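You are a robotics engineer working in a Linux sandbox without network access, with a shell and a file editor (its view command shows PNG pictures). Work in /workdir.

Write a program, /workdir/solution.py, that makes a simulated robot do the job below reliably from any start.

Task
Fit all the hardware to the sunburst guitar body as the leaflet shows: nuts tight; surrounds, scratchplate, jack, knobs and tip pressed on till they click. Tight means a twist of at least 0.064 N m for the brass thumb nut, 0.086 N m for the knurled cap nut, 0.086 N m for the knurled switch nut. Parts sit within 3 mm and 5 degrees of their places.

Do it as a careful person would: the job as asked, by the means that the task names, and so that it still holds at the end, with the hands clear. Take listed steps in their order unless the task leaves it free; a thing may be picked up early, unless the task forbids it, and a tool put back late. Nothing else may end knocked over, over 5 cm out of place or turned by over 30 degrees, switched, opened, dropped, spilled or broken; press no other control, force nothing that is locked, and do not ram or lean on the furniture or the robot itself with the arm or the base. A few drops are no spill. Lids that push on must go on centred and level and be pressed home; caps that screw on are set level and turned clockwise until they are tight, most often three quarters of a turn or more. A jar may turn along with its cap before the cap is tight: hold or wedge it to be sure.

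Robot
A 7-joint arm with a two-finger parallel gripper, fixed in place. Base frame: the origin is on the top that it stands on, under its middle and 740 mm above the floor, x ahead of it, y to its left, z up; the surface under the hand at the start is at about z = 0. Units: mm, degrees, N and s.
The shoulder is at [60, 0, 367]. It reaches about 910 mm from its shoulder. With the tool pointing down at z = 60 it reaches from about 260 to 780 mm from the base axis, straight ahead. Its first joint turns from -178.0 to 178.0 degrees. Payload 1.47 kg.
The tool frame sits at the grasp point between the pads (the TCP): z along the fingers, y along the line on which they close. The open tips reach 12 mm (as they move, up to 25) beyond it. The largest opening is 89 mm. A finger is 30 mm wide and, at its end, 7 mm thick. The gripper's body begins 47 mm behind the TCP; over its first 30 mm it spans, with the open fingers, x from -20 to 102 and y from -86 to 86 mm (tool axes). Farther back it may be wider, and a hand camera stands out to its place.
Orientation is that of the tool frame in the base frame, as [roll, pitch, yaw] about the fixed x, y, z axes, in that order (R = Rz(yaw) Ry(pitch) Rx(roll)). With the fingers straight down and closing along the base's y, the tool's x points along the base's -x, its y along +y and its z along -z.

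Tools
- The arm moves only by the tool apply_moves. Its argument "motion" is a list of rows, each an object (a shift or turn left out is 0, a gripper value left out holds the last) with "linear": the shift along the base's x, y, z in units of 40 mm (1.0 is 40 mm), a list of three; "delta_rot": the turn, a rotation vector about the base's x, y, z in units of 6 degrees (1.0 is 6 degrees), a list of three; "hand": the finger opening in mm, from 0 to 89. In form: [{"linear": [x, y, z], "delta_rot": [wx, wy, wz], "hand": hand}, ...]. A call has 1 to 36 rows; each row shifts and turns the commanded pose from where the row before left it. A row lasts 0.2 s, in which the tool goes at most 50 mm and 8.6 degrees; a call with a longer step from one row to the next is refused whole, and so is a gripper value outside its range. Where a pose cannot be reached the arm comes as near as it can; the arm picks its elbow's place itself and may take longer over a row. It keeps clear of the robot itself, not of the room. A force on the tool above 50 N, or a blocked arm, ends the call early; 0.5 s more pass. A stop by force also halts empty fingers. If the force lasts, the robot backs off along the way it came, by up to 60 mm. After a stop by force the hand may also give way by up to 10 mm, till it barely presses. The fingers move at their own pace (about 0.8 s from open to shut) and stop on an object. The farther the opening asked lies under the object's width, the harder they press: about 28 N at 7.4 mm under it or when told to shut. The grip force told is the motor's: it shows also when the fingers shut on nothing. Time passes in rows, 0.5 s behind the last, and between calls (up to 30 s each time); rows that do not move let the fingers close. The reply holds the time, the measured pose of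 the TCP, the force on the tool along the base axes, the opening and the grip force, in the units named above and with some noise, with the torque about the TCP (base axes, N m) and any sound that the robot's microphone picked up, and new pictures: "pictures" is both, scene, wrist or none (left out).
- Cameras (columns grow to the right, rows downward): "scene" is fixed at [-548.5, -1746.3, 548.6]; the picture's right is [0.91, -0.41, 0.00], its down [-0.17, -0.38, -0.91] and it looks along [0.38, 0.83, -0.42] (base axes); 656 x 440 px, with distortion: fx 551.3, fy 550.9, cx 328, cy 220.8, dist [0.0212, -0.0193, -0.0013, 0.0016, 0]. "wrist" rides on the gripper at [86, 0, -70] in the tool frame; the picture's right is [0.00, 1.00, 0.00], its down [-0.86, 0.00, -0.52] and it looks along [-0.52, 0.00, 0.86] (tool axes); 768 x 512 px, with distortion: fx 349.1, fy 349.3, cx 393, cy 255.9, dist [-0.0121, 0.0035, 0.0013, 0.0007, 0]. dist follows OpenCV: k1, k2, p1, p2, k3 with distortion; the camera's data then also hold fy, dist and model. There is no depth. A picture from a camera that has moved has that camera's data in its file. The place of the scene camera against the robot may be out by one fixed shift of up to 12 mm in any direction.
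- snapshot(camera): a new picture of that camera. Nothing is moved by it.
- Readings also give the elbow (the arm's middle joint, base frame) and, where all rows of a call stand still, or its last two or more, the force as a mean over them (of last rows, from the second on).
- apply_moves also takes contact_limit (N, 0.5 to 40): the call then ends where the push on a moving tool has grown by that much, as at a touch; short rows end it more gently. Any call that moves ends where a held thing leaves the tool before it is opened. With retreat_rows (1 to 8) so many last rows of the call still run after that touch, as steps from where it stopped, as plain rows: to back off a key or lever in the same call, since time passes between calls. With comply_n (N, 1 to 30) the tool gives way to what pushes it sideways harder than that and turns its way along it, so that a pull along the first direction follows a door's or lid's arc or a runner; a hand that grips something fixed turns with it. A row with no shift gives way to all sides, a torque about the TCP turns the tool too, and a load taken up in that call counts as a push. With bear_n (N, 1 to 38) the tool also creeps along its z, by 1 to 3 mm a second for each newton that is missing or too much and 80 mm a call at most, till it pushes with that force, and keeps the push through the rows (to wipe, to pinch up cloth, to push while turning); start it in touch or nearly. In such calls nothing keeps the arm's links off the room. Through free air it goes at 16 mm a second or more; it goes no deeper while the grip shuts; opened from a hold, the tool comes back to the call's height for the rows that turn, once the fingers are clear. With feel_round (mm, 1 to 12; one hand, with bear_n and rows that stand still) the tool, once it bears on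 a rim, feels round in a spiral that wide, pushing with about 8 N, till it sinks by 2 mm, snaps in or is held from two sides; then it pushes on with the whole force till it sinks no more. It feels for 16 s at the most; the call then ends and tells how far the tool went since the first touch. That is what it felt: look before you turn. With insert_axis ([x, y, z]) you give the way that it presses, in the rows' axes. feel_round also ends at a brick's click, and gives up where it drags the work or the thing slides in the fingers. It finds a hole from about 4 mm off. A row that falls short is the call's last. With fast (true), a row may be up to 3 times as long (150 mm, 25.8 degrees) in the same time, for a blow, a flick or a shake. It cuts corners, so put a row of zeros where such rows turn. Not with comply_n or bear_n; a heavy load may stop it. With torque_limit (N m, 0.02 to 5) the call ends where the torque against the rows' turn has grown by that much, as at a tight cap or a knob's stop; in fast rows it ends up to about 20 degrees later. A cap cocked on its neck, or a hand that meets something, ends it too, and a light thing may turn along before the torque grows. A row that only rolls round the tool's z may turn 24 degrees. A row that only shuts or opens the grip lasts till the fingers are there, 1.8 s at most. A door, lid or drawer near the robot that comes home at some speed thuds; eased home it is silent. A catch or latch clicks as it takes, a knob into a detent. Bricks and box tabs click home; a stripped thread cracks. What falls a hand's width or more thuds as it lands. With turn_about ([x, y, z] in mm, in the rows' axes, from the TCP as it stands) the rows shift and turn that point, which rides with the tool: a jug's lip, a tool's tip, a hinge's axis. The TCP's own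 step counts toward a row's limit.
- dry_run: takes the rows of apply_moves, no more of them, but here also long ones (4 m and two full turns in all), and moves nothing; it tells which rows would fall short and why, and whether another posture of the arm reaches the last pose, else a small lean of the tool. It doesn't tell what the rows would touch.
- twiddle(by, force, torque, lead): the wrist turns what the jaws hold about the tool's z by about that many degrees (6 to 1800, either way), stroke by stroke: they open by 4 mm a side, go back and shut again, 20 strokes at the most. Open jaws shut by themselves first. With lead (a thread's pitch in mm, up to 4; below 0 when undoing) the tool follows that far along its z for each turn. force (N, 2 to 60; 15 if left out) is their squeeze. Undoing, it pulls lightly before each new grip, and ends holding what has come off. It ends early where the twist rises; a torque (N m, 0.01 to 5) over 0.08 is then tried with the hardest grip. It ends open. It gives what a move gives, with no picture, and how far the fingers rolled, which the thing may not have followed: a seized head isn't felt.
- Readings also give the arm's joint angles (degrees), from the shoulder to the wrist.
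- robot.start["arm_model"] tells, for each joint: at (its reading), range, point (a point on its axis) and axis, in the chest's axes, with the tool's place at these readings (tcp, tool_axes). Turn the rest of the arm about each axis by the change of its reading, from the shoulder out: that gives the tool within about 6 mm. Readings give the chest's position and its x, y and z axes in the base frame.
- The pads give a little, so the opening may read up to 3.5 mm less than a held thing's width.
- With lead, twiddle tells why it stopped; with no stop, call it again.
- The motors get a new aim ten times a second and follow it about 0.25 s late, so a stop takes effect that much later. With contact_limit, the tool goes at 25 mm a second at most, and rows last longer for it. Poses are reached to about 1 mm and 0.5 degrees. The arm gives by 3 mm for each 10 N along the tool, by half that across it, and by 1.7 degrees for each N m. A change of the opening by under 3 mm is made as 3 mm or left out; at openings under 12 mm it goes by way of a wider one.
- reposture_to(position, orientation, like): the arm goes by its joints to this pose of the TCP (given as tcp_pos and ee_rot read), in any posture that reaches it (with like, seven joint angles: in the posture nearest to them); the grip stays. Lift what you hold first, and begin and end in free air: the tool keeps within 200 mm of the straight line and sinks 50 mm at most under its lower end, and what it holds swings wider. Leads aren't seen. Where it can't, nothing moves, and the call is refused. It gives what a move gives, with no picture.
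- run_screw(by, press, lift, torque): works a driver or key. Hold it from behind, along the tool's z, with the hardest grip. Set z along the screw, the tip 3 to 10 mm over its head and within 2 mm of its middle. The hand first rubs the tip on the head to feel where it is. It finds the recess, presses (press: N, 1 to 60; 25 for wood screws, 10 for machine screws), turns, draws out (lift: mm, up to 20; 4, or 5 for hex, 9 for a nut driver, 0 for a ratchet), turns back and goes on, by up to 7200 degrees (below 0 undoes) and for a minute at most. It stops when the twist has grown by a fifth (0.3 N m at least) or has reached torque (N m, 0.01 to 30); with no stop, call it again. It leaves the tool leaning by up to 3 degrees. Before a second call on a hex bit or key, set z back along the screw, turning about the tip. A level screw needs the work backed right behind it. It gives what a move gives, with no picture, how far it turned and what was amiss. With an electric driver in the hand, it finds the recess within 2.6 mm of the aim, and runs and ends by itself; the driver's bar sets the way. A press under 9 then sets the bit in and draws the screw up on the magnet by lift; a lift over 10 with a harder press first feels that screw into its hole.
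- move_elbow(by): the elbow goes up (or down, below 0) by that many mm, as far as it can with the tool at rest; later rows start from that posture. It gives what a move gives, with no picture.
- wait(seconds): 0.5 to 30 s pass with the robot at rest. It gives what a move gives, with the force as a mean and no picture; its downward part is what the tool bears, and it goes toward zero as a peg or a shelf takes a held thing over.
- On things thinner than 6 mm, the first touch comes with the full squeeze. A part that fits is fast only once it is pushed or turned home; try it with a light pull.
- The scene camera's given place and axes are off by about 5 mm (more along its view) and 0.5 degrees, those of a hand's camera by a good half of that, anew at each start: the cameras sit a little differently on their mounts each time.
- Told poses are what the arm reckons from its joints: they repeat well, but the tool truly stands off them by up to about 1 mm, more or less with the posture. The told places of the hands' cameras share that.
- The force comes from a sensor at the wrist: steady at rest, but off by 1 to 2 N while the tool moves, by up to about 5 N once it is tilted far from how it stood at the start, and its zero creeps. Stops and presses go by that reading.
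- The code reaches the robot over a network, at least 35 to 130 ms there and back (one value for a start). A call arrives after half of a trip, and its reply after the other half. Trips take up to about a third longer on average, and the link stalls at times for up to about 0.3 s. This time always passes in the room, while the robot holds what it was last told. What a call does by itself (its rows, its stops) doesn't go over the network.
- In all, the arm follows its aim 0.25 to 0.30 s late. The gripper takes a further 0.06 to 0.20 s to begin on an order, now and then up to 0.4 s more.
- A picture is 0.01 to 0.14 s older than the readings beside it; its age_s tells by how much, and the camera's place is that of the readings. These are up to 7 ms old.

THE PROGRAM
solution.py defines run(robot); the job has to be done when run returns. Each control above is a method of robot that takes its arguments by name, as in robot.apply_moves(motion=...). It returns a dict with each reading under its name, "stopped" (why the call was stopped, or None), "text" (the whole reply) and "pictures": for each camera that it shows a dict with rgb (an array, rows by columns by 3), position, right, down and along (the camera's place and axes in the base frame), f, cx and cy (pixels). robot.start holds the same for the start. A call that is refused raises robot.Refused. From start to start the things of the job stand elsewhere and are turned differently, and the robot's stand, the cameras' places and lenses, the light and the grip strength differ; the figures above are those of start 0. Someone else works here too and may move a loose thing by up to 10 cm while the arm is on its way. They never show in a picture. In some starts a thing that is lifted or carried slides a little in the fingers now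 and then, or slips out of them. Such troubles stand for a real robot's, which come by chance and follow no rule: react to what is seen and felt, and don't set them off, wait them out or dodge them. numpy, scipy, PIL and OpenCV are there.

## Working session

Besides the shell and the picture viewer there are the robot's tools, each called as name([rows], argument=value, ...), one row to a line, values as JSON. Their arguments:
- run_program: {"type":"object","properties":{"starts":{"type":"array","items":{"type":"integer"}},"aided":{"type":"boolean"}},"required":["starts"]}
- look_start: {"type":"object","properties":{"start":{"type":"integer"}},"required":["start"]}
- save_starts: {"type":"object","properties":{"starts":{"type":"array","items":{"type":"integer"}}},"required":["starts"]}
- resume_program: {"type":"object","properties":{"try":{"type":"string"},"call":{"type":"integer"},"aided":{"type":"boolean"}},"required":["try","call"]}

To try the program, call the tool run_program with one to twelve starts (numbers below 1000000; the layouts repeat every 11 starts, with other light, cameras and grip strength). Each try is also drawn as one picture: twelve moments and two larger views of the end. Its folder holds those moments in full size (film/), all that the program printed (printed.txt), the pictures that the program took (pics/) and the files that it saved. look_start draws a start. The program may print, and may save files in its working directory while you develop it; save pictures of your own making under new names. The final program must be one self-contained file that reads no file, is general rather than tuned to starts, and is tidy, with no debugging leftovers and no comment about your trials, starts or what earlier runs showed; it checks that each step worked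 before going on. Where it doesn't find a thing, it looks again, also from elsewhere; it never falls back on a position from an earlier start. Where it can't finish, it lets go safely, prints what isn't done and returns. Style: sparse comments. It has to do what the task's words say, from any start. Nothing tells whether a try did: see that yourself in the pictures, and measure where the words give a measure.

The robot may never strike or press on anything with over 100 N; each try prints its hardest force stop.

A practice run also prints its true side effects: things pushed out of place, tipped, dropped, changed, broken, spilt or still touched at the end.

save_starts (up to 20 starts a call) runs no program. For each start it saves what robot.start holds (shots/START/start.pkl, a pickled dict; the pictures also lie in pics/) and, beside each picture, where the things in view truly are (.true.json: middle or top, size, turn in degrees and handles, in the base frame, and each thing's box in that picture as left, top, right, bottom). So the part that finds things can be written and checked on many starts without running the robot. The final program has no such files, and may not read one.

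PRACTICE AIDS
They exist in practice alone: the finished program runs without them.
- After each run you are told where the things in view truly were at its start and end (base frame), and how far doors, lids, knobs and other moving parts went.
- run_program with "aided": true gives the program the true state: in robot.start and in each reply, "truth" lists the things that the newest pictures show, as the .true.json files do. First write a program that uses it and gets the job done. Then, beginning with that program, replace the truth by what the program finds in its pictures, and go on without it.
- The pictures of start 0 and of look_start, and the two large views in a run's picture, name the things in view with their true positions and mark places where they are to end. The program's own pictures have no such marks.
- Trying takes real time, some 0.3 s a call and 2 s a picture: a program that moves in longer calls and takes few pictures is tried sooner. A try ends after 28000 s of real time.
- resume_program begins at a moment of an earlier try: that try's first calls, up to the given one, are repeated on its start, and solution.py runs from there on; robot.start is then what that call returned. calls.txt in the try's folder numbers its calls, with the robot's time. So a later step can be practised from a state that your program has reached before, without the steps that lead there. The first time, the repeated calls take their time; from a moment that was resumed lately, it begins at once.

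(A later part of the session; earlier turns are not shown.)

```bash
cd /workdir; cat src/c_models.py src/d_find.py src/d_search.py
```

```text
# ---------------------------------------------------------------- the guitar body
# Its frame: the origin lies on the top face amid the bridge pickup's cavity, x points to the neck.

TOP = 45.
BODY = vec((-191, 0), (-178, 70), (-157, 107), (-130, 130), (-97, 144), (-56, 145), (-23, 134), (11, 114), (38, 100),
           (61, 96), (95, 104), (128, 113), (155, 115), (186, 110), (204, 99), (208, 83), (202, 70), (179, 50),
           (173, 36), (179, 26), (179, -27), (159, -31), (145, -44), (155, -56), (176, -68), (179, -78), (169, -95),
           (145, -107), (125, -109), (91, -102), (54, -94), (28, -100), (-6, -120), (-43, -139), (-80, -145),
           (-117, -137), (-151, -115), (-174, -81), (-188, -41))[::-1]
PICKUPS, BATTERY, JACK, SWITCH = ((0, 0), (90, 0)), (78, -69), (-158, -52), (148, 78)
POSTS, STUDS = ((-44, 37), (-44, -37)), ((-90, 41), (-90, -41))
VOLUMES, TONES = ((-88, -80), (-38, -88)), ((-122, -112), (-68, -122))
PLATE_HOLES = ((34, -60), (128, -58), (118, -90))
CAVITIES = [box(39.1, 71.1, *xy) for xy in PICKUPS] + [box(50.1, 28.3, *BATTERY)]
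HOLES = [circle(6.45, *JACK)] + [circle(2.35, *xy) for xy in PLATE_HOLES]
OPENINGS = Shape([], lines=[(0, outline) for outline in CAVITIES + HOLES])
POST = Shape([(0, 3, circle(5.5)), (3, 22, circle(2))], cone=(22, 24, 2, 1.2), spacing=1)
STUD = Shape([(0, 3, circle(7)), (3, 21, circle(4))], cone=(21, 24, 4, 2.8), spacing=1)
SHAFT = Shape([(3, 13.5, circle(3))], cone=(13.5, 15.4, 3, 2), spacing=1)
TOGGLE = Shape([(0, 9, circle(6)), (9, 11, circle(5)), (11, 24, circle(1.7))], spacing=1)
FIXTURES = [(shape, flat(*xy, 0)) for shape, places in ((POST, POSTS), (STUD, STUDS), (SHAFT, VOLUMES + TONES), (TOGGLE, [SWITCH]))
            for xy in places]
FIXTURES += [(Shape([], lines=[(0, outline - outline.mean(0))]), flat(*outline.mean(0), 0)) for outline in CAVITIES + HOLES]


# ---------------------------------------------------------------- the hardware
# Each part's frame has its origin amid the underside and z up, as the part sits on the guitar.

def dots(z, r, places):
    return [(z, circle(r, *xy)) for xy in places]


POLES = list(itertools.product((-9.5, 9.5), np.arange(-2.5, 3) * 10.1))
PLATE_CENTRE = vec(80, -74)
PLATE_PEGS = vec(*PLATE_HOLES) - PLATE_CENTRE
PLATE_OUTLINE = vec((-55.6, 23.4), (-54.2, 4.5), (-52.3, 1.4), (-30, -13.7), (25, -23), (46.5, -24.8), (49.7, -23.5),
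                    (51.8, -20.4), (58, 3.7), (56.4, 22.7), (54, 25), (-54, 25))
THUMB_NUT = Shape([(0, 5.8, circle(9.7))], [(0, 5.8, circle(2.4))], spacing=1.2)
CAP_NUT = Shape([(0, 9.8, circle(8.9))], [(0, 9, circle(4.4))], cone=(9.8, 11.8, 8.9, 7.6), spacing=1.2)
SWITCH_NUT = Shape([(0, 7.6, circle(9.6))], [(0, 7.6, circle(6.4))], spacing=1.2)
WASHER = Shape([(0, 2.4, circle(15.8))], [(0, 2.4, circle(6.6))], spacing=1.5)
KNOB = Shape([(0, 14.2, circle(12.3))], [(0, 11, circle(3.4))], dots(15, 7, [(0, 0)]), spacing=1.5)
TIP = Shape([(0, 14, circle(5.8))], [(0, 11, circle(2))], cone=(14, 17, 5.8, 3.6), spacing=1)
JACK_CUP = Shape([(0, 14.5, circle(6)), (14.5, 16.7, circle(12.7)), (16.7, 20, circle(6.2)), (20, 22, circle(4.5))],
                 [(10, 22, circle(2.9))], spacing=1.2)
BRIDGE = Shape([(0, 10.5, box(12.6, 89.6, r=5))], [(0, 10.5, circle(2.1, 0, y)) for y in (-37, 37)], [(10.5, box(8, 63))])
TAILPIECE = Shape([(0, 13, box(18, 102, r=7))], [(0, 13, circle(4.3, 0, y)) for y in (-41, 41)])
NICKEL_PICKUP = Shape([(0, 24.6, box(37.2, 69.2))], lines=dots(25.4, 2.6, POLES))
BLACK_PICKUP = Shape([(0, 1.5, box(38, 70))] + [(1.5, 25.3, box(18.6, 70, x, r=9.2)) for x in (-9.5, 9.5)],
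                     lines=dots(25.8, 2.6, POLES))
SURROUND = Shape([(0, 8, box(46, 90, r=3))], [(0, 8, box(39, 71))], dots(8, 2, [(0, -40.5), (0, 40.5)]))
BATTERY_BLOCK = Shape([(0, 17, box(45, 26, -1.5))], lines=[(17, box(12.5, 26, 14.75))])
SCRATCHPLATE = Shape([(0, 10, circle(2, *xy)) for xy in PLATE_PEGS] + [(10, 12.5, PLATE_OUTLINE)], lines=dots(12.7, 2.5, PLATE_PEGS))

PEGS = zip(itertools.product((-52, 0, 52), (78, 26, -26, -78)), (5, 8.6, 6.5, 6, 0, 6, 6, 5, 6, 8.6, 6.5, 5),
           (1.4, 5.5, 3.5, 2.6, 0, 2.6, 2.6, 1.6, 2.6, 5.5, 3.5, 1.6))
TRAY = Shape([(0, 10, box(153, 204.5)), (10, 24, circle(9.5, 0, 78))]
             + [solid for xy, collar, pin in PEGS if pin for solid in ((10, 17, circle(collar, *xy)), (17, 21, circle(pin, *xy)))],
             [(10, 24, circle(7, 0, 78))])


class Band:
    """Where the pads can hold a part: an upright line from z0 to z1, amid faces that lie across the heading."""

    def __init__(self, width, z0, z1, across=None, at=(0, 0), slide=0):
        self.width, self.line = width, level(np.tile(at, (20, 1)), 0) + Z * np.linspace(z0, z1, 20)[:, None]
        self.sides = range(0, 360, 15) if across is None else (across - 90, across + 90)
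        self.slide = slide


class Kind:
    """A sort of part. It looks the same after a turn by period (0: round), and may lie at these tilts.

    In a plain grip the fingertips reach down to a height between the two given as tips; pinch is the tool's lean
    and the part's offset on the pads. The tints bound the shares of the colour cues. A long part may fall over by these rolls.
    """

    def __init__(self, name, shape, count, band, tips, tints, period=0, tilts=(0,), rolls=(), pinch=(0, 0)):
        self.name, self.shape, self.count, self.band, self.tips, self.pinch = name, shape, count, band, tips, pinch
        self.tints, self.period, self.tilts, self.upright, self.righting = tints, period, tilts, self, None
        foot = shape.points[shape.points[:, 2] < 0.6]
        self.topple = math.degrees(math.atan2(np.abs(foot[:, :2]).max(0).min(), shape.bulk[:, 2].mean()))
        self.toppled = [self.rolled(roll) for roll in rolls]

    def rolled(self, roll):
        """The kind as it lies after so much of a roll about its length, which a turn about y undoes."""
        shape = Rolled(self.shape, turn(Y, -roll) @ turn(Z, self.band.sides[0] + 90))
        width, length, height = shape.high - shape.low
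        if length < 80:
            band, righting = Band(length, 1, height - 1, 90), BY_THE_ENDS
        elif roll == 180:
            band, righting = Band(width, 1, height - 1, 0, slide=6), END_OVER_END
        else:
            band, righting = Band(width, height - 5.5, height - 0.5, 0, slide=length / 5), SIDEWAYS
        kind = Kind(self.name, shape, 0, band, self.tips, self.tints, 360)
        kind.upright, kind.righting = self, righting
        return kind


BY_THE_ENDS, END_OVER_END, SIDEWAYS = 1, 2, 3
PALE = dict(warm=(0, 0.2), dark=(0, 0.3), blue=(0, 0.2))
BLACK = dict(warm=(0, 0.15), dark=(0.35, 1))
GOLD = dict(warm=(0.35, 1), red=(0, 0.3))
KINDS = {kind.name: kind for kind in (
    Kind('thumb nut', THUMB_NUT, 2, Band(19.5, 0.3, 5.5), (0, 3), GOLD, tilts=(0, 22)),
    Kind('tailpiece', TAILPIECE, 1, Band(18, 1, 12, 0, slide=24), (2, 8), PALE, 180, rolls=(90, 180)),
    Kind('bridge', BRIDGE, 1, Band(13, 1, 10, 0, slide=24), (1.5, 6), dict(dark=(0, 0.4), blue=(0, 0.2)), 180, rolls=(90, 180)),
    Kind('cap nut', CAP_NUT, 2, Band(17.8, 0.5, 9.5), (2, 6), PALE, tilts=(0, 22, 90, 180)),
    Kind('black pickup', BLACK_PICKUP, 1, Band(38, 2, 25, 0, slide=12), (17.5, 20), BLACK, 180, rolls=(90, 180)),
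    Kind('nickel pickup', NICKEL_PICKUP, 1, Band(38, 2, 24, 0, slide=12), (17.5, 20), PALE, 180, rolls=(90, 180)),
    Kind('surround', SURROUND, 2, Band(46, 0.5, 7.5, 0, slide=20), (1.5, 4), PALE, 180, rolls=(180,)),
    Kind('jack', JACK_CUP, 1, Band(25.4, 14.5, 16.7), (10.5, 12.5), PALE, tilts=(0, 22, 70)),
    Kind('battery', BATTERY_BLOCK, 1, Band(26, 1, 16, 90, slide=8), (11, 13), dict(blue=(0.2, 1)), 360, rolls=(90,)),
    Kind('scratchplate', SCRATCHPLATE, 1, Band(40.4, 10, 12.5, 90, (-35, 4.8), 3), (7, 9), PALE, 360),
    Kind('washer', WASHER, 1, Band(31.6, 0.2, 2.8), (-1.1, 1.2), BLACK, tilts=(0, 22), pinch=(12, -12.5)),
    Kind('switch nut', SWITCH_NUT, 1, Band(19.3, 0.3, 7.4), (1.5, 4.5), PALE, tilts=(0, 22)),
    Kind('gold knob', KNOB, 2, Band(24.6, 0.5, 14), (4, 9), GOLD, tilts=(0, 22, 90, 180)),
    Kind('black knob', KNOB, 2, Band(24.6, 0.5, 14), (4, 9), BLACK, tilts=(0, 22, 90, 180)),
    Kind('tip', TIP, 1, Band(11.6, 0.5, 14), (5, 9), dict(warm=(0.4, 1), red=(0.4, 1)), tilts=(0, 90, 180)))}


class Seat:
    """A part's place on the guitar. It meets its seat at the height entry, and is carried down to the height drop.

    It is then screwed on by a thread (pitch, torque), or pressed home at one of some spots with the fingers so far open.
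    """

    def __init__(self, name, xy, z, entry, drop=0., thread=None, spots=(), opening=0, clicks=True):
        self.kind, self.place, self.entry, self.drop = KINDS[name], flat(*xy, z), entry, drop
        self.thread, self.opening, self.clicks = thread, opening, clicks and bool(spots)
        self.spots = [self.place([*spot, self.kind.shape.high[2]]) for spot in spots]
        self.sweep = 75 if thread else 30 if spots and not self.kind.period else 0


MIDDLE = [(0, 0)]
SEATS = ([Seat('thumb nut', xy, 3, 21, 4, thread=(0.7, 0.1)) for xy in POSTS]
         + [Seat('tailpiece', (-90, 0), 3, 21), Seat('bridge', (-44, 0), 9, 15)]
         + [Seat('cap nut', xy, 16, 8, 6, thread=(1, 0.125)) for xy in STUDS]
         + [Seat('black pickup', PICKUPS[0], -16, 16), Seat('nickel pickup', PICKUPS[1], -16, 16)]
         + [Seat('surround', xy, 0, 10, spots=MIDDLE, opening=75) for xy in PICKUPS]
         + [Seat('jack', JACK, -13.3, 13.3, 4, spots=MIDDLE),
            Seat('battery', BATTERY, -16, 16, 6.5, spots=((0, 0), (8, 0), (-8, 0)), clicks=False),
            Seat('scratchplate', PLATE_CENTRE, -6.5, 6.5, 1, spots=((13, 5), (-22, 9), (38, 5))),
            Seat('washer', SWITCH, 0, 11, 3), Seat('switch nut', SWITCH, 2.4, 8.6, 5, thread=(1, 0.125))]
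         + [Seat('gold knob', xy, 3.3, 12, spots=MIDDLE) for xy in VOLUMES]
         + [Seat('black knob', xy, 3.3, 12, spots=MIDDLE) for xy in TONES]
         + [Seat('tip', SWITCH, 14, 10, spots=MIDDLE)])


# ---------------------------------------------------------------- finding the guitar, calibrating the camera

def plane(frame, x_range, y_range, z, cell):
    x, y = np.meshgrid(np.arange(*x_range, cell), np.arange(*y_range, cell))
    return frame(np.stack([x, y, np.full(x.shape, float(z))], -1))


def body_guesses(views):
    """Likely poses of a bright sheet with dark cavities on a dark mat."""
    cell, half = 4., 280
    grid = plane(Pose(), (-600, 900), (-800, 900), TOP, cell)
    red, seen = np.zeros((2,) + grid.shape[:2], np.float32)
    for view in views:
        pixels = view.project(grid)
        clear = view.clearance(pixels) > 1
        red += np.log(np.minimum(view.sample(pixels, view.rgb)[..., 0], 170) + 20.) * clear
        seen += clear
    red = np.where(seen > 0, red / np.maximum(seen, 1), red.sum() / seen.sum()).astype(np.float32)
    regions = ((2, [box(400, 280, 8, -4)]), (0, [BODY]), (1, [BODY * 0.8]), (3, CAVITIES))
    guesses = []
    for yaw in range(0, 360, 3):
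        labels = np.zeros((int(2 * half / cell) + 1,) * 2, np.uint8)
        for label, outlines in regions:
            for outline in outlines:
                corners = (outline @ turn(Z, yaw)[:2, :2].T + half) / cell
                cv2.fillPoly(labels, [np.round(corners * 16).astype(np.int32)], label, shift=4)
        template = sum(weight * (labels == n) / (labels == n).sum() for n, weight in ((1, 1), (2, -0.4), (3, -0.6)))
        _, score, _, (i, j) = cv2.minMaxLoc(cv2.filter2D(red, -1, template.astype(np.float32)))
        guesses.append((score, yaw, grid[j, i]))
    peaks = [guess for i, guess in enumerate(guesses) if guess[0] >= max(guesses[i - 1][0], guesses[(i + 1) % 120][0])]
    return [flat(*point, yaw) for _, yaw, point in sorted(peaks, key=lambda guess: -guess[0])[:5]]


def find_body(views):
    fits = [fit(OPENINGS, guess, [view], (10, 7, 4, 3, 2), PLANAR) for guess in (body_guesses(views) if views else ())
            for view in views if view.clearance(view.project(guess.p)) > 25]
    body, score = max(fits, key=lambda found: found[1], default=(None, 0))
    return body if score > 0.5 else None


def calibrate(views, body, mount):
    """Solves for the camera's mount and the body's pose together, from views of the body's openings."""
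    state = np.r_[mount, body.p[:2], body.yaw]

    def placed(state):
        return flat(state[6], state[7], TOP, state[8])

    def errors(state, found):
        rows = [state[:3] / 3, state[3:6] * 2]
        for view, points, targets, normals, weights in found:
            view.calibrate(state[:6], mask=False)
            rows.append(((view.project(placed(state)(points)) - targets) * normals).sum(1) * weights)
        return np.concatenate(rows)

    for span in (12, 8, 5, 3, 2):
        found = []
        for view in views:
            view.calibrate(state[:6], mask=False)
            points, pixels, normals, weights = view.outline(OPENINGS, placed(state))
            if len(points) > 8:
                offsets, worth = view.match(pixels, normals, span)
                found.append((view, placed(state).local(points), pixels + normals * offsets[:, None], normals,
                              np.sqrt(weights * worth)))
        state = least_squares(errors, state, args=(found,), loss='cauchy', f_scale=span / 4, max_nfev=10).x
    miss = float(np.median(np.abs(errors(state, found))))
    for view in views:
        view.calibrate(state[:6])
    return state[:6], placed(state), miss


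# ---------------------------------------------------------------- finding the loose parts

class Part:
    def __init__(self, kind, pose, shape=None):
        self.kind, self.shape, self.pose = kind, shape or kind.shape, pose
        self.score = self.merit = 0.

    @property
    def centre(self):
        return self.pose(self.shape.centre)

    @property
    def skin(self):
        return self.pose(self.shape.skin)

    @property
    def foot(self):
        return self.pose(self.shape.points)[:, 2].min()


def nearest_views(views, point, count=4):
    seeing = [view for view in views if view.clearance(view.project(point)) > 8 * view.scale(point)]
    return sorted(seeing, key=lambda view: norm(view.pose.p - point))[:count]


def cues(points, views, white):
    """For each cue, the share of the points' looks that show it. White is the bench's own colour."""
    found = [np.zeros((0, 4))]
    for view, chosen in zip(views, points):
        pixels = view.project(chosen)
        pixels = pixels[view.clearance(pixels) > 2]
        if len(pixels):
            colour = view.sample(pixels[None], view.rgb)[0] + 5.
            red, green, blue = np.log(colour / white).T
            found.append(np.c_[blue - green < -0.33, blue - green > 0.45, red - green > 0.19, colour[:, 1] < 0.45 * view.grey])
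    found = np.vstack(found)
    return dict(zip(('warm', 'blue', 'red', 'dark'), found.sum(0) / max(len(found), 1)))


def off_colour(part, views, white):
    shape, points = part.shape, []
    for view in views:
        way = unit(part.pose.local(view.pose.p) - shape.flesh)
        facing = shape.holds(shape.flesh - 2 * way) | shape.holds(shape.flesh - way)
        facing &= ~shape.holds(shape.flesh[:, None] + way[:, None] * shape.MARCH[:, None]).any(1)
        points.append(part.pose(shape.flesh[facing]))
    shares = cues(points, views, white)
    return sum(max(low - shares[cue], shares[cue] - high, 0) for cue, (low, high) in part.kind.tints.items())


def overlap(a, b):
    """The larger share of either thing that lies within the other."""
    if norm(a.centre - b.centre) > a.shape.radius + b.shape.radius or not len(b.shape.bulk):
        return 0.
    return max(p.shape.covers(p.pose.local(q.pose(q.shape.bulk))).mean() for p, q in ((a, b), (b, a)))


class Relief:
    """The pictures' edges laid over each other on level planes, where a true edge lines up at its own height."""
    CELL, RISE, BORDER = 1.5, 2.5, 42

    def __init__(self, views, frame, x_range, y_range, tallest, supports=9):
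        self.supports, layers = supports, supports + math.ceil(tallest / self.RISE)
        pad = vec(-1, 1) * self.BORDER * self.CELL
        self.frame, self.corner = frame, vec(x_range[0] + pad[0], y_range[0] + pad[0], 0)
        knots = plane(frame, x_range + pad + 1.5 * self.CELL, y_range + pad + 1.5 * self.CELL, 0, 4 * self.CELL)
        size = 4 * np.array(knots.shape[:2])
        self.open = np.ones(size - 2 * self.BORDER, np.uint8)
        self.answers = np.zeros((8, layers, *size), np.uint8)

        def spread(values):
            return cv2.resize(values.astype(np.float32), None, fx=4, fy=4)

        patches = []
        for view in views:
            nearness = (200 / np.maximum(np.linalg.norm(knots - view.pose.p, axis=2), 170)) ** 4
            rows, columns = np.nonzero((nearness > 0.04) & (view.clearance(view.project(knots)) > 0))
            if len(rows) > 15:
                a, b, c, d = rows.min(), rows.max() + 1, columns.min(), columns.max() + 1
                patches.append((view, knots[a:b, c:d], spread(nearness[a:b, c:d]), np.s_[4 * a:4 * b, 4 * c:4 * d]))
        for k in range(layers):
            field, total = np.zeros(size, np.complex64), np.full(size, 1e-3, np.float32)
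            for view, points, weight, window in patches:
                pixels = spread(view.project(points + Z * self.RISE * k))
                sheet = view.sample(pixels)
                dx, dy = (cv2.Sobel(sheet, -1, i, 1 - i, scale=1 / 8) for i in (1, 0))
                xx, yy, xy = (cv2.transform(a * b, np.ones((1, 3), np.float32)) for a, b in ((dx, dx), (dy, dy), (dx, dy)))
                clear = weight * (view.sample(pixels, view.margin) > 4)
                field[window] += (yy - xx - 2j * xy) * (clear / (xx + yy + 9 ** 2))
                total[window] += clear
            field /= total
            for way in range(8):
                self.answers[way, k] = np.clip((field * np.complex64(np.exp(-2j * math.pi * way / 8))).real, 0, 1) * 255

    def cells(self, points):
        return np.round((points - self.corner) / [self.CELL, self.CELL, self.RISE]).astype(int)

    def erase(self, thing):
        """Takes out the edges that a known thing accounts for."""
        i, j, k = self.cells(self.frame.local(thing.pose(thing.shape.points))).T
        for answer in self.answers:
            for a, b, c in zip(np.maximum(k - 1, 0), j - 1, i - 1):
                answer[a:a + 3, b:b + 3, c:c + 3] = 0

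    def bar(self, outline, outside=False):
        corners = self.cells(self.frame.local(outline))[:, :2] - self.BORDER
        self.open &= cv2.fillPoly(np.zeros_like(self.open), [corners.astype(np.int32)], 1) == outside

    def respond(self, shape, R):
        """How well the shape, so turned, matches at each place and support; also where its origin then lies."""
        eyes = [R.T @ turn(Z, side) @ vec(130, 0, 300) for side in (45, 135, 225, 315)]
        points, tangents = (np.vstack(arrays) @ R.T for arrays in zip(*[shape.edges(eye) for eye in eyes]))
        origin = -(R @ shape.centre * [1, 1, 0] + Z * (shape.points @ R.T)[:, 2].min())
        chosen = np.random.default_rng(0).permutation(np.nonzero(np.abs(tangents[:, 2]) < 0.6)[0])[:50 + int(shape.radius)]
        cells = np.round((points[chosen] + origin) / [self.CELL, self.CELL, self.RISE]).astype(int) + [self.BORDER, self.BORDER, 0]
        ways = np.round(np.arctan2(tangents[chosen, 1], tangents[chosen, 0]) * 8 / math.pi).astype(int) % 8
        rows, columns = self.open.shape
        total = np.zeros((self.supports, rows, columns), np.uint16)
        for (i, j, k), way in zip(cells, ways):
            total += self.answers[way][k:k + self.supports, j:j + rows, i:i + columns]
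        return total, len(ways) * 255, origin

    def propose(self, shape, turns, count):
        """The best places of the shape, in any of these turns."""
        found = []
        for R in turns:
            total, full, origin = self.respond(shape, R)
            best = total.max(0) * self.open
            rows, columns = np.nonzero((best == cv2.dilate(best, np.ones((5, 5)))) & (best > 0.15 * full))
            for n in np.argsort(-best[rows, columns].astype(int))[:count]:
                j, i = rows[n], columns[n]
                spot = self.frame(self.corner + vec(i + self.BORDER, j + self.BORDER, 0) * self.CELL + Z * self.RISE * total[:, j, i].argmax())
                found.append((best[j, i] / full, spot, Pose(spot + self.frame.R @ origin, self.frame.R @ R)))
        kept = []
        for guess in sorted(found, key=lambda guess: -guess[0]):
            if len(kept) < count and all(norm((guess[1] - other[1])[:2]) > 4 for other in kept):
                kept.append(guess)
        return [guess[2] for guess in kept]


def turns(kind, tilt):
    if kind.period:
        return [turn(Z, yaw) for yaw in range(0, kind.period, 5)]
    return [turn(Z, side) @ turn(Y, tilt) for side in range(0, 360, 360 if tilt % 180 == 0 else 45 if tilt < 45 else 15)]


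def refine(part, views, loose, spans=(5, 4, 3, 2, 2), others=()):
    """Fits the part to the pictures; unless it is loose it keeps its tilt."""
    if part.kind.period:
        spins = np.eye(3) if loose else [Z]
    else:
        spins = part.pose.R.T[:2] if loose else np.zeros((0, 3))
    free = np.vstack([np.eye(6)[:3], np.c_[np.zeros((len(spins), 3)), spins]])
    part.pose, part.score = fit(part.shape, part.pose, views, spans, free, others, (0.05,) * 3 + (0.02,) * 3)
    return part


def polish(part, views, fallen=False):
    """Fits a part afresh from many starts. It counts as level unless a tilt fits clearly better; a long one only after a fall."""
    kind, centre = part.kind, part.centre
    if kind.period:
        R = turn(Z, part.pose.yaw)
        slopes = [(side, 14) for side in range(0, 360, 90)] + [(heading(part.pose.axis), part.pose.tilt)]
        ways = [(R, R @ step, False) for step in (0 * X, 4 * X, -4 * X, 5 * Y, -5 * Y)]
        ways += [(turn(turn(Z, side) @ Y, tilt) @ R, 0, True) for side, tilt in slopes if fallen]
    else:
        slopes = [(heading(part.pose.axis), part.pose.tilt)]
        for tilt in kind.tilts:
            slopes += [(0, tilt)] if tilt % 180 == 0 else itertools.product(range(0, 360, 60 if tilt < 45 else 30), (tilt - 8, tilt + 7))
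        ways = [(turn(Z, side) @ turn(Y, tilt), 0, 1 < tilt < 179) for side, tilt in slopes]
    starts = [(Pose(centre + step - R @ part.shape.centre, R), loose) for R, step, loose in ways]
    guesses = [(refine(Part(kind, pose), views, loose, (8, 6, 4)), loose) for pose, loose in starts]
    guesses.sort(key=lambda guess: -guess[0].score - (not guess[1]))
    guesses = [(refine(guess, views, loose, (4, 3, 2, 2)), loose) for guess, loose in guesses[:8]]
    best = max(guesses, key=lambda guess: guess[0].score * (7 < guess[0].pose.tilt < 173 if guess[1] else 1.12))[0]
    if not kind.period:
        best.pose.R = turn(Z, heading(best.pose.axis)) @ turn(Y, best.pose.tilt)
    return best


def appraise(part, views, white):
    """A part's merit grows with the share and the length of its edges that are found, in the right colours."""
    length = np.mean([view.outline(part.shape, part.pose)[3].sum() for view in views] or [0]) * part.shape.spacing
    part.merit = (part.score - 0.2 - off_colour(part, views, white)) * length ** 0.3
    return part


def scan(relief, views, white, wanted, fallen, known, floor):
    """Finds the wanted kinds, the plainest first. No part lies within another, nor above the floor without a bearer."""
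    wanted, found = list(wanted), []

    def free(part, most):
        return all(overlap(part, other) < most for other in known + found)

    def borne(part):
        return part.foot < floor + 6 or any(other.shape.covers(other.pose.local(part.skin - Z * depth)).any()
                                            for other in known + found if other.shape in (TRAY, SCRATCHPLATE) for depth in (1.5, 4))

    for thing in known:
        relief.erase(thing)
    for least in (1.3, 0.7, 0.15):
        guesses = []
        for kind in [form for kind in dict.fromkeys(wanted) for form in [kind] + kind.toppled * (kind in fallen)]:
            for tilt in kind.tilts:
                likely = (Part(kind, pose) for pose in relief.propose(kind.shape, turns(kind, tilt), 50))
                likely = (part for part in likely if free(part, 0.35)
                          and off_colour(part, nearest_views(views, part.centre), white) < 0.25)
                for part in itertools.islice(likely, 4 * wanted.count(kind.upright) + 4):
                    near = nearest_views(views, part.centre)
                    appraise(refine(part, near, tilt % 180 != 0 or (kind.period and kind.upright in fallen)), near, white)
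                    part.merit -= 0.08 * (tilt != 0) + 0.4 * (tilt > 45 and kind.tints is PALE)
                    guesses.append(part)
        for part in sorted(guesses, key=lambda part: -part.merit):
            if part.merit > least + 0.7 * (not borne(part)) and part.kind.upright in wanted and free(part, 0.2):
                wanted.remove(part.kind.upright)
                found.append(part)
                relief.erase(part)
    return found
```

```bash
cd /workdir; cat src/e_arm.py src/f_bench.py
```

```text
# ---------------------------------------------------------------- the arm

def pointing(yaw, lean=0.):
    """Fingers down, the camera on the side of that heading; a lean swings the tips to that side."""
    return turn(Z, yaw) @ turn(Y, -lean) @ np.diag([1., -1, -1])


def facing(R):
    """The heading and the lean that pointing would need to turn the tool so."""
    return heading(np.cross(Z, R[:, 1])), math.degrees(math.atan2(R[2, 0], -R[2, 2]))


def azimuth(point):
    return heading(point - SHOULDER)


def viewpoint(target, distance, yaw, slant):
    """The tool's pose from which the camera sees the target from that heading, so far off the vertical."""
    R = pointing(yaw, 31.2 - slant)
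    return Pose(target - R @ (View.NOMINAL.p + View.NOMINAL.axis * distance), R)


def finger_boxes(width, shut=None):
    """Lower and upper corners of the blocks that one finger fills as it closes from width to shut."""
    shut = width if shut is None else shut
    tip, inner, outer = reach(min(max(shut, 18), width)), shut / 2, width / 2
    return vec([(-15, inner, tip - 20), (15, outer + 7, tip)], [(-15.5, inner, tip - 44), (15.5, outer + 13, tip - 16)])


def hand_boxes(width):
    return vec([(-19, 0, -50), (19, width / 2 + 23, reach(width) - 42)], [(-22, 0, -80), (102, 50, -52)],
               [(-22, 0, -80), (22, min(86, width / 2 + 50), -40)], [(-40, 0, -150), (102, 55, -77)],
               [(-46, 0, -290), (46, 46, -150)])


def box_gap(points, boxes):
    """How far the nearest point lies outside the boxes and their mirror images; below zero, how deep inside."""
    if not len(points):
        return 99.
    q = np.array([points[:, 0], np.abs(points[:, 1]), points[:, 2]], np.float32)
    boxes = boxes.astype(np.float32)[..., None]
    out = np.maximum(boxes[:, 0] - q, q - boxes[:, 1])
    deepest = out.max(1).min()
    return float(deepest if deepest < 0 else np.sqrt((np.maximum(out, 0) ** 2).sum(1).min()))


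def box_corners(boxes):
    corners = boxes[:, list(itertools.product((0, 1), repeat=3)), [0, 1, 2]].reshape(-1, 3)
    return np.vstack([corners, corners * [1, -1, 1]])


class Arm:
    def __init__(self, robot):
        self.robot, self.clicks, self.blocks, self.stalls = robot, 0, 0, 0
        self.read(robot.start)
        self.mount = np.zeros(6)
        model, chest = robot.start['arm_model'], vec(*robot.start['chest position'])
        self.home, self.limits = np.array(model['at']), np.array(model['range'])
        self.pivots, self.axes = model['point'] + chest, unit(np.array(model['axis']))
        self.home_pose = Pose(model['tcp'] + chest, np.array(model['tool_axes']).T)

    def read(self, reply):
        self.reply = reply
        self.pose = Pose(reply['tcp_pos'], Rotation.from_euler('xyz', reply['ee_rot'], degrees=True).as_matrix())
        self.joints, self.width = np.array(reply['joint angles']), reply['width']
        self.force = np.array(reply.get('mean force', reply['wrist_force']))
        self.clicks += bool(re.search('heard:.*(snap|click)', reply.get('text', '')))
        self.blocks += 'blocked' in (reply.get('stopped') or '')
        self.stalls += bool(reply.get('stopped'))
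        return reply

    def forward(self, joints):
        """The tool's pose, the joints' pivots and axes, and how the tool moves with each joint."""
        moved, pivots, axes = Pose(), [], []
        for pivot, axis, change in zip(self.pivots, self.axes, joints - self.home):
            pivots.append(moved(pivot))
            axes.append(moved.R @ axis)
            R = from_rotvec(axis * change)
            moved = moved @ Pose(pivot - R @ pivot, R)
        pose, pivots, axes = moved @ self.home_pose, np.array(pivots), np.array(axes)
        return pose, pivots, axes, np.vstack([np.cross(axes, pose.p - pivots).T / 200, axes.T])

    def solve(self, pose, joints, elbow=None):
        """Joint angles near these for the pose, or None. Elbow is a direction, and how far along it the elbow should lie."""
        for count in range(0 if elbow else 8, 36):
            at, pivots, axes, slope = self.forward(joints)
            error = np.r_[(pose.p - at.p) / 200, cv2.Rodrigues(pose.R @ at.R.T)[0].ravel()]
            if count < 8:
                error = np.r_[error, (elbow[1] - (pivots[3] - SHOULDER) @ elbow[0]) / 200]
                slope = np.vstack([slope, np.cross(axes, pivots[3] - pivots) @ elbow[0] / 200 * (np.arange(7) < 3)])
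            elif np.abs(error).max() < 2e-3:
                return joints
            step = slope.T @ np.linalg.solve(slope @ slope.T + 1e-3 * np.eye(len(error)), error)
            joints = np.clip(joints + np.degrees(step) / max(1, np.abs(step).max() / 0.4), *(self.limits + [4, -4]).T)
        return None

    def posture(self, pose, swing=0.):
        """Joint angles for the pose with the elbow up and so far to the right, and the forearm little twisted; or None."""
        side, bend = azimuth(pose.p - 200 * pose.axis), np.clip(swing / 2, -60, 60)
        roll, found = np.clip(wrap(side - facing(pose.R)[0] + bend / 2), -170, 170), []
        for wrist in (55, -30):
            joints = self.solve(pose, vec(side - bend, 15 + abs(swing) / 10, bend, 120, -bend, wrist, roll), (turn(Z, side - 90) @ X, swing))
            if joints is not None and abs(joints[4]) < 125 and abs(joints[2]) < 50 + 0.7 * abs(swing):
                found.append(joints)
            if found and abs(found[-1][4]) < 80:
                break
        return min(found, key=lambda joints: abs(joints[4]), default=None)

    def links(self, joints):
        """The tool's pose and points along the middle of the arm."""
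        pose, pivots, axes, _ = self.forward(joints)
        knots = vec(pivots[1], pivots[2], pivots[3], pivots[4] - 342 * axes[4], pivots[4], pivots[6] - 97 * axes[6])
        return pose, np.vstack([np.linspace(a, b, 2 + int(norm(b - a) / 40))[1:] for a, b in zip(knots, knots[1:])])

    @staticmethod
    def rows(start, poses, stride=45., swivel=8.4):
        rows = []
        for pose in poses:
            shift, spin = pose.p - start.p, rotvec(pose.R @ start.R.T)
            count = max(1, math.ceil(norm(shift) / stride), math.ceil(norm(spin) / swivel))
            rows += [{'linear': (shift / count / 40).tolist(), 'delta_rot': (spin / count / 6).tolist()}
                     for _ in range(count)]
            start = pose
        return rows

    def move(self, *poses, stride=45., **options):
        """Goes through the poses in straight lines; tells whether it got to the last."""
        rows = self.rows(self.pose, poses, stride)
        for i in range(0, len(rows), 36):
            if self.read(self.robot.apply_moves(motion=rows[i:i + 36], **options))['stopped']:
                return False
        return norm(poses[-1].p - self.pose.p) + 2 * norm(rotvec(poses[-1].R @ self.pose.R.T)) < 8

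    def rise(self, height):
        return self.move(self.pose.shifted(Z * height), stride=20)

    def lift(self, z, force=15.):
        """Goes straight up to that height, or till it meets something."""
        self.touch(self.pose.shifted(Z * max(z - self.pose.p[2], 0)), force, 5)

    def haul(self, step):
        """Shifts the tool against a load, under which it lags behind its aim, and ends relaxed."""
        start, sent, way = self.pose.p, 0., unit(step)
        for _ in range(3):
            rest = min((start + step - self.pose.p) @ way, norm(step) + 25 - sent)
            if rest > 2:
                self.move(self.pose.shifted(way * rest), stride=5, contact_limit=36)
                sent += rest
                if self.reply['stopped']:
                    return
        self.move(self.pose.shifted(self.pose.p - start - way * sent), stride=6)

    def hand(self, opening):
        self.read(self.robot.apply_moves(motion=[{'hand': float(np.clip(opening, 0, 89))}]))

    def touch(self, goal, force=4., stride=2.):
        """Goes slowly to the goal, or till it meets something."""
        return self.move(goal, stride=stride, contact_limit=force)

    def feel(self):
        """Feels round under the tool for a way further down."""
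        self.read(self.robot.apply_moves(motion=[{}] * 3, bear_n=8, feel_round=4, insert_axis=[0, 0, -1]))

    def grind(self, force, *angles):
        """Turns the tool to each of these angles in turn while it bears down with that force."""
        self.move(*[Pose(self.pose.p, turn(Z, a) @ self.pose.R) for a in angles], bear_n=force)

    def twist(self, degrees, pitch, torque):
        """Turns a nut clockwise; tells whether it came tight."""
        return 'twist' in (self.read(self.robot.twiddle(by=degrees, force=15, lead=pitch, torque=torque))['stopped'] or '')

    def jump(self, joints, pose):
        """Goes by the joints to a pose that these angles reach."""
        try:
            reply = self.robot.reposture_to(position=pose.p.tolist(), like=joints.tolist(),
                                            orientation=Rotation.from_matrix(pose.R).as_euler('xyz', degrees=True).tolist())
        except self.robot.Refused:
            return False
        return not self.read(reply)['stopped']

    def look(self):
        """A picture with the arm at rest."""
        picture = self.read(self.robot.apply_moves(motion=[{}], pictures='wrist'))['pictures']['wrist']
        return View(picture, self.width, self.mount)


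# ---------------------------------------------------------------- the bench
# Its frame is that of the guitar as first found, lowered to the bench top.

def easel(x0, x1):
    x, t = np.meshgrid(np.linspace(x0, x1, 45), np.linspace(0, 1, 35))
    face = np.stack([x, 155 + 193 * t, 268 * t], -1)
    return np.vstack([face.reshape(-1, 3)] + [face[::2, i] * [1, 1, k] for i in (0, -1) for k in (0.1, 0.3, 0.5, 0.7, 0.85)])


def hollowed(skin):
    for outline in CAVITIES:
        skin = np.vstack([skin[~within(skin, outline)], prism(0, -16, outline, 3), level(resample(outline, 2)[0], -8)])
    return skin


STAND = np.vstack(STAND_BLOCKS)
BACK_WALL, LEFT_WALL, EASEL = 356., -520., easel(-211, 226)
MAT, LEAFLET, CARTONS = box(412, 312, 14, -1), box(440, 212, 7, 255), box(240, 125, 562, 298)
PLUGS, LEADS, LANE = [box(150, 34, 604, v) for v in (-159, 3)], box(200, 196, 585, -78), box(200, 280, -290)
FURNITURE = np.vstack([EASEL, easel(690, 1100), prism(0, 45, CARTONS, 8), prism(0, 60, box(300, 330, 875, -10), 15)]
                      + [prism(0, 22, outline, 5) for outline in PLUGS])
MAT_SKIN, BODY_SKIN = prism(0, 3, MAT, 3), hollowed(prism(3 - TOP, 0, BODY, 3))
TRAY_PLACE = flat(369.4, -48.5, 0)


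def mast_gap(links):
    return np.linalg.norm(links[:, :2] - MAST, axis=1).min() - 95


def ring(side, radius, z):
    return flat(*SHOULDER[:2], 0, np.clip(side, -110, 95)) @ Pose((radius, 0, z), pointing(0))


class Bench:
    """What is known to be where, and how the arm gets about among it."""

    def __init__(self, arm):
        self.arm, self.fixed, self.easel = arm, STAND, STAND[:0]
        self.frame = self.body = self.tray = self.held = None
        self.loose, self.fitted, self.trail, self.dead_ends = [], [], [], []

    def settle(self, body):
        self.body, self.frame = body, flat(*body.p[:2], 0, body.yaw)
        self.fixed, self.easel = np.vstack([STAND, self.frame(FURNITURE)]), self.frame(EASEL)

    def mounted(self):
        """What stands on the guitar, in its frame."""
        return FIXTURES + [(seat.kind.shape, seat.place) for seat in self.fitted]

    def things(self, without=None):
        return [thing for thing in self.loose + [self.tray] if thing and thing is not without]

    def cloud(self, point, radius, without=None, body=None):
        """Points on everything near that point."""
        body = body or self.body
        cloud = np.vstack([self.fixed, self.frame(MAT_SKIN), body(BODY_SKIN)] + [thing.skin for thing in self.things(without)]
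                          + [body(pose(shape.skin)) for shape, pose in self.mounted()])
        return cloud[np.linalg.norm((cloud - point)[:, :2], axis=1) < radius]

    def bulk(self):
        """Points on the big things, the guitar counted with its hardware."""
        if self.body is None:
            return self.fixed
        return np.vstack([self.fixed, self.body(BODY_SKIN[::7] + [0, 0, 30])])

    @contextlib.contextmanager
    def holding(self, part):
        """Plans as if the hand held this part."""
        held, self.held = self.held, part
        try:
            yield
        finally:
            self.held = held

    def wall_gap(self, points):
        if self.frame is None:
            return 99.
        u, v, _ = self.frame.local(points).T
        return min(u.min() - LEFT_WALL, BACK_WALL - v.max())

    def hand_gaps(self, pose, width, *clouds):
        """How far the hand, with what it holds, stays off the bench top, the walls and each cloud."""
        boxes = np.vstack([hand_boxes(width), finger_boxes(width)])
        corners = pose(box_corners(boxes))
        if self.held:
            skin = self.held.skin
            corners = np.vstack([corners, pose(skin[::5])])
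            skin[:, 1] = np.abs(skin[:, 1])
            boxes = np.vstack([boxes, [[skin.min(0), skin.max(0)]]])
        near = [cloud[np.linalg.norm(cloud - pose([0, 0, -110]), axis=1) < 240] for cloud in clouds]
        return vec(corners[:, 2].min(), self.wall_gap(corners), *[box_gap(pose.local(cloud), boxes) for cloud in near])

    def hand_gap(self, pose, width, cloud, floor=30.):
        return (self.hand_gaps(pose, width, cloud) - (floor, 0, 0)).min()

    def easel_gap(self, pose, width):
        """The hand's gap to the leaflet's easel and to the walls."""
        return self.hand_gaps(pose, width, self.easel)[1:].min()

    def arm_gap(self, links):
        if np.unwrap(np.arctan2(*(links[:, :2] - MAST).T[::-1])).min() < math.radians(-160):
            return -99.
        gap = min(mast_gap(links), np.linalg.norm(links[-4:] - SHOULDER, axis=1).min() - 120, links[4:, 2].min() - 100)
        if self.frame is not None:
            _, v, z = self.frame.local(links).T
            gap = min(gap, self.wall_gap(links) - 60, np.maximum(z - 268, 0.58 * z - 0.81 * (v - 155)).min() - 60)
        return gap

    def stance(self, *poses):
        """Joint angles for the first pose, from which the arm stays clear on its way through the others."""
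        arm, best, most = self.arm, None, -12.
        for swing in (0, 40, -40, 100, 140, -100, -140, 200):
            first = joints = arm.posture(poses[0], swing)
            gap = -99 if first is None or any(np.abs(first - end).max() < 12 for end in self.dead_ends) else 99
            for pose in poses if gap > 0 else ():
                before, joints = joints, arm.solve(pose, joints)
                if joints is None or joints[3] > (176 if best is not None or not swing else 165):
                    gap = -99
                    break
                gap = min(gap, self.arm_gap(arm.links(joints)[1]), 70 - np.abs(joints - before).max())
            if gap > most + 5:
                best, most = first, gap
            if most > 10 or (best is None and swing == -40 and gap == -99 and azimuth(poses[0].p) < 100):
                break
        return best

    def swing_check(self):
        """A test of whether the arm keeps off everything while its joints run evenly from one posture to another.

        A gap may be as small as at either end; that to the light easel has to grow with the way gone.
        """
        arm, cloud = self.arm, self.bulk()

        @functools.cache
        def stage(joints):
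            pose, links = arm.links(vec(*joints))
            return pose.p, vec(*self.hand_gaps(pose, arm.width, cloud, self.easel), self.arm_gap(links))

        def clear(start, end):
            ends, count = [stage(tuple(start)), stage(tuple(end))], 2 + int(np.abs(end - start).max() / 5)
            (a, _), (b, _) = ends
            for n in sorted(range(1, count), key=lambda n: (-(n & -n), n)):
                point, gaps = stage(tuple(start + (end - start) * n / count))
                least = np.minimum(*[there - 4 + vec(0, 0, 0, 0.2, 0) * norm(point - p) for p, there in ends])
                if (norm(np.cross(point - a, unit(b - a + 1e-3))) > 170 or point[2] < min(a[2], b[2]) - 35
                        or (gaps < np.minimum((55, 25, 25, 55, 0), least)).any()):
                    return False
            return True

        return clear

    def waypoints(self, *ends):
        """Stops in free air between two (joints, pose): drawn back from either, and on rings round the robot."""
        arm, stops = self.arm, []
        here, there = (azimuth(pose.p) for _, pose in ends)
        for joints, pose in ends:
            side, frame = azimuth(pose.p), self.frame or Pose()
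            aside = frame.R @ (np.sign(frame.local(pose.p)[0]) * 60, -30, 40) if side < 100 else turn(Z, side - 50) @ (100, 0, 40)
            for step in (70 * Z, 160 * Z, 130 * unit(ring(side, 390, 300).p - pose.p), frame.R @ (0, -110, 70), aside):
                stops.append((arm.solve(pose.shifted(step), joints), pose.shifted(step)))
            if abs(joints[2]) > 30:
                for pose in (ring(near, 460, 190) for near in min(side, 95) + vec(0, -40, 40)):
                    stops += [(arm.posture(pose, swing * np.sign(joints[2])), pose) for swing in (0, 100)]
        for pose in (ring(side, 390, z) for side in (here, (here + there) / 2, there) for z in (220, 380)):
            stops.append((arm.posture(pose), pose))
        cloud = self.bulk()
        return [(joints, pose) for joints, pose in stops if joints is not None and joints[3] < 176
                and self.hand_gap(pose, arm.width, cloud) > 25 and self.arm_gap(arm.links(joints)[1]) > -12]

    def route(self, goal, joints, refused):
        """The shortest clear chain of (joints, pose) from here to the goal, without the refused legs; or None."""
        clear, stops = self.swing_check(), [(joints, goal), (self.arm.joints, self.arm.pose)]

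        def length(a, b):
            return np.abs(stops[a][0] - stops[b][0]).max() + 60 * (a != b)

        queue, reached = [(0., 0., (1, 0))], {0}
        while queue:
            _, gone, chain = heapq.heappop(queue)
            start, end = stops[chain[0]][0], stops[chain[1]][0]
            if chain[0] not in reached and not any(np.abs(leg - (start, end)).max() < 6 for leg in refused) and clear(start, end):
                if chain[0] == 1:
                    return [stops[n] for n in chain[1:]]
                reached.add(chain[0])
            elif len(stops) == 2:
                stops += self.waypoints(*stops[::-1])
                chain, gone = (0,), 0.
                if len(stops) == 2:
                    break
            else:
                continue
            for n in set(range(len(stops))) - reached:
                far = gone + length(n, chain[0])
                heapq.heappush(queue, (far + length(n, 1), far, (n,) + chain))
        return None

    def follow(self, goal, joints):
        """Takes the best route to the goal that the arm accepts."""
        arm, refused, stalls = self.arm, [], self.arm.stalls
        while len(refused) < 6 and arm.stalls == stalls:
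            stops = self.route(goal, joints, refused)
            if not stops:
                break
            for stop in stops:
                here = arm.joints, arm.pose
                if not arm.jump(*stop):
                    refused.append(vec(here[0], stop[0]))
                    break
                self.trail = self.trail[-12:] + [here]
            else:
                return True
        return False

    def retrace(self, cramped):
        """Goes back the way that the arm came, for as long as its posture is cramped."""
        arm = self.arm
        while self.trail and cramped():
            joints, pose = self.trail.pop()
            if self.hand_gap(pose, arm.width, self.bulk()) > 15 and self.swing_check()(arm.joints, joints):
                arm.jump(joints, pose)

    def twisted(self):
        return abs(self.arm.joints[2]) > 40 or abs(self.arm.joints[4]) > 80

    def untwist(self):
        """Gets out of a twisted posture: the way it came or, failing that, straight into the open."""
        arm = self.arm
        self.retrace(self.twisted)
        if self.twisted() and mast_gap(arm.links(arm.joints)[1]) > 30:
            open_air = ring(azimuth(arm.pose.p), 420, 320)
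            poses = Pose((*arm.pose.p[:2], 320), arm.pose.R), Pose(open_air.p, arm.pose.R), open_air
            if all(self.easel_gap(pose, arm.width) > 25 for pose in poses):
                arm.move(*poses, stride=5, contact_limit=15)

    def travel(self, goal, joints=None):
        """Goes through free air to the goal; tells whether it got there."""
        arm = self.arm
        joints = self.stance(goal) if joints is None else joints
        if joints is None:
            return False
        self.retrace(lambda: mast_gap(arm.links(arm.joints)[1]) < 30)
        if self.follow(goal, joints):
            return True
        if self.twisted():
            self.untwist()
            return self.follow(goal, joints)
        return False

    def in_sight(self, eye, target):
        cloud, way = self.fixed, unit(eye - target)
        along = (cloud - target) @ way
        between = (along > 15) & (along < norm(eye - target))
        return not (np.linalg.norm(cloud[between] - target - along[between, None] * way, axis=1) < 14).any()

    def look_at(self, target, distance, wishes, unlike=()):
        """A picture of the target from the first of the wished (roll, slant) pairs that the arm can take."""
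        cloud = self.bulk()
        for roll, slant in wishes:
            pose = viewpoint(target, distance, azimuth(target) + roll, slant)
            eye = pose(View.NOMINAL.p)
            if (all(angle(eye - target, view.pose.p - target) > 22 for view in unlike) and self.easel_gap(pose, self.arm.width) > 35
                    and self.hand_gap(pose, self.arm.width, cloud) > 20 and self.in_sight(eye, target) and self.travel(pose)):
                return self.arm.look()
        return None

    def look_round(self, target, distance, rolls, slant=30):
        """Pictures of the target from several sides, as near to these as the arm can get."""
        views = []
        for roll in rolls:
            wishes = sorted(itertools.product(range(-165, 166, 15), range(10, 61, 10)),
                            key=lambda wish: abs(wrap(wish[0] - roll)) + 2 * abs(wish[1] - slant))
            view = self.look_at(target, distance, wishes, views) or self.look_at(target, distance + 90, wishes, views)
            views += [view] * bool(view)
        return views
```

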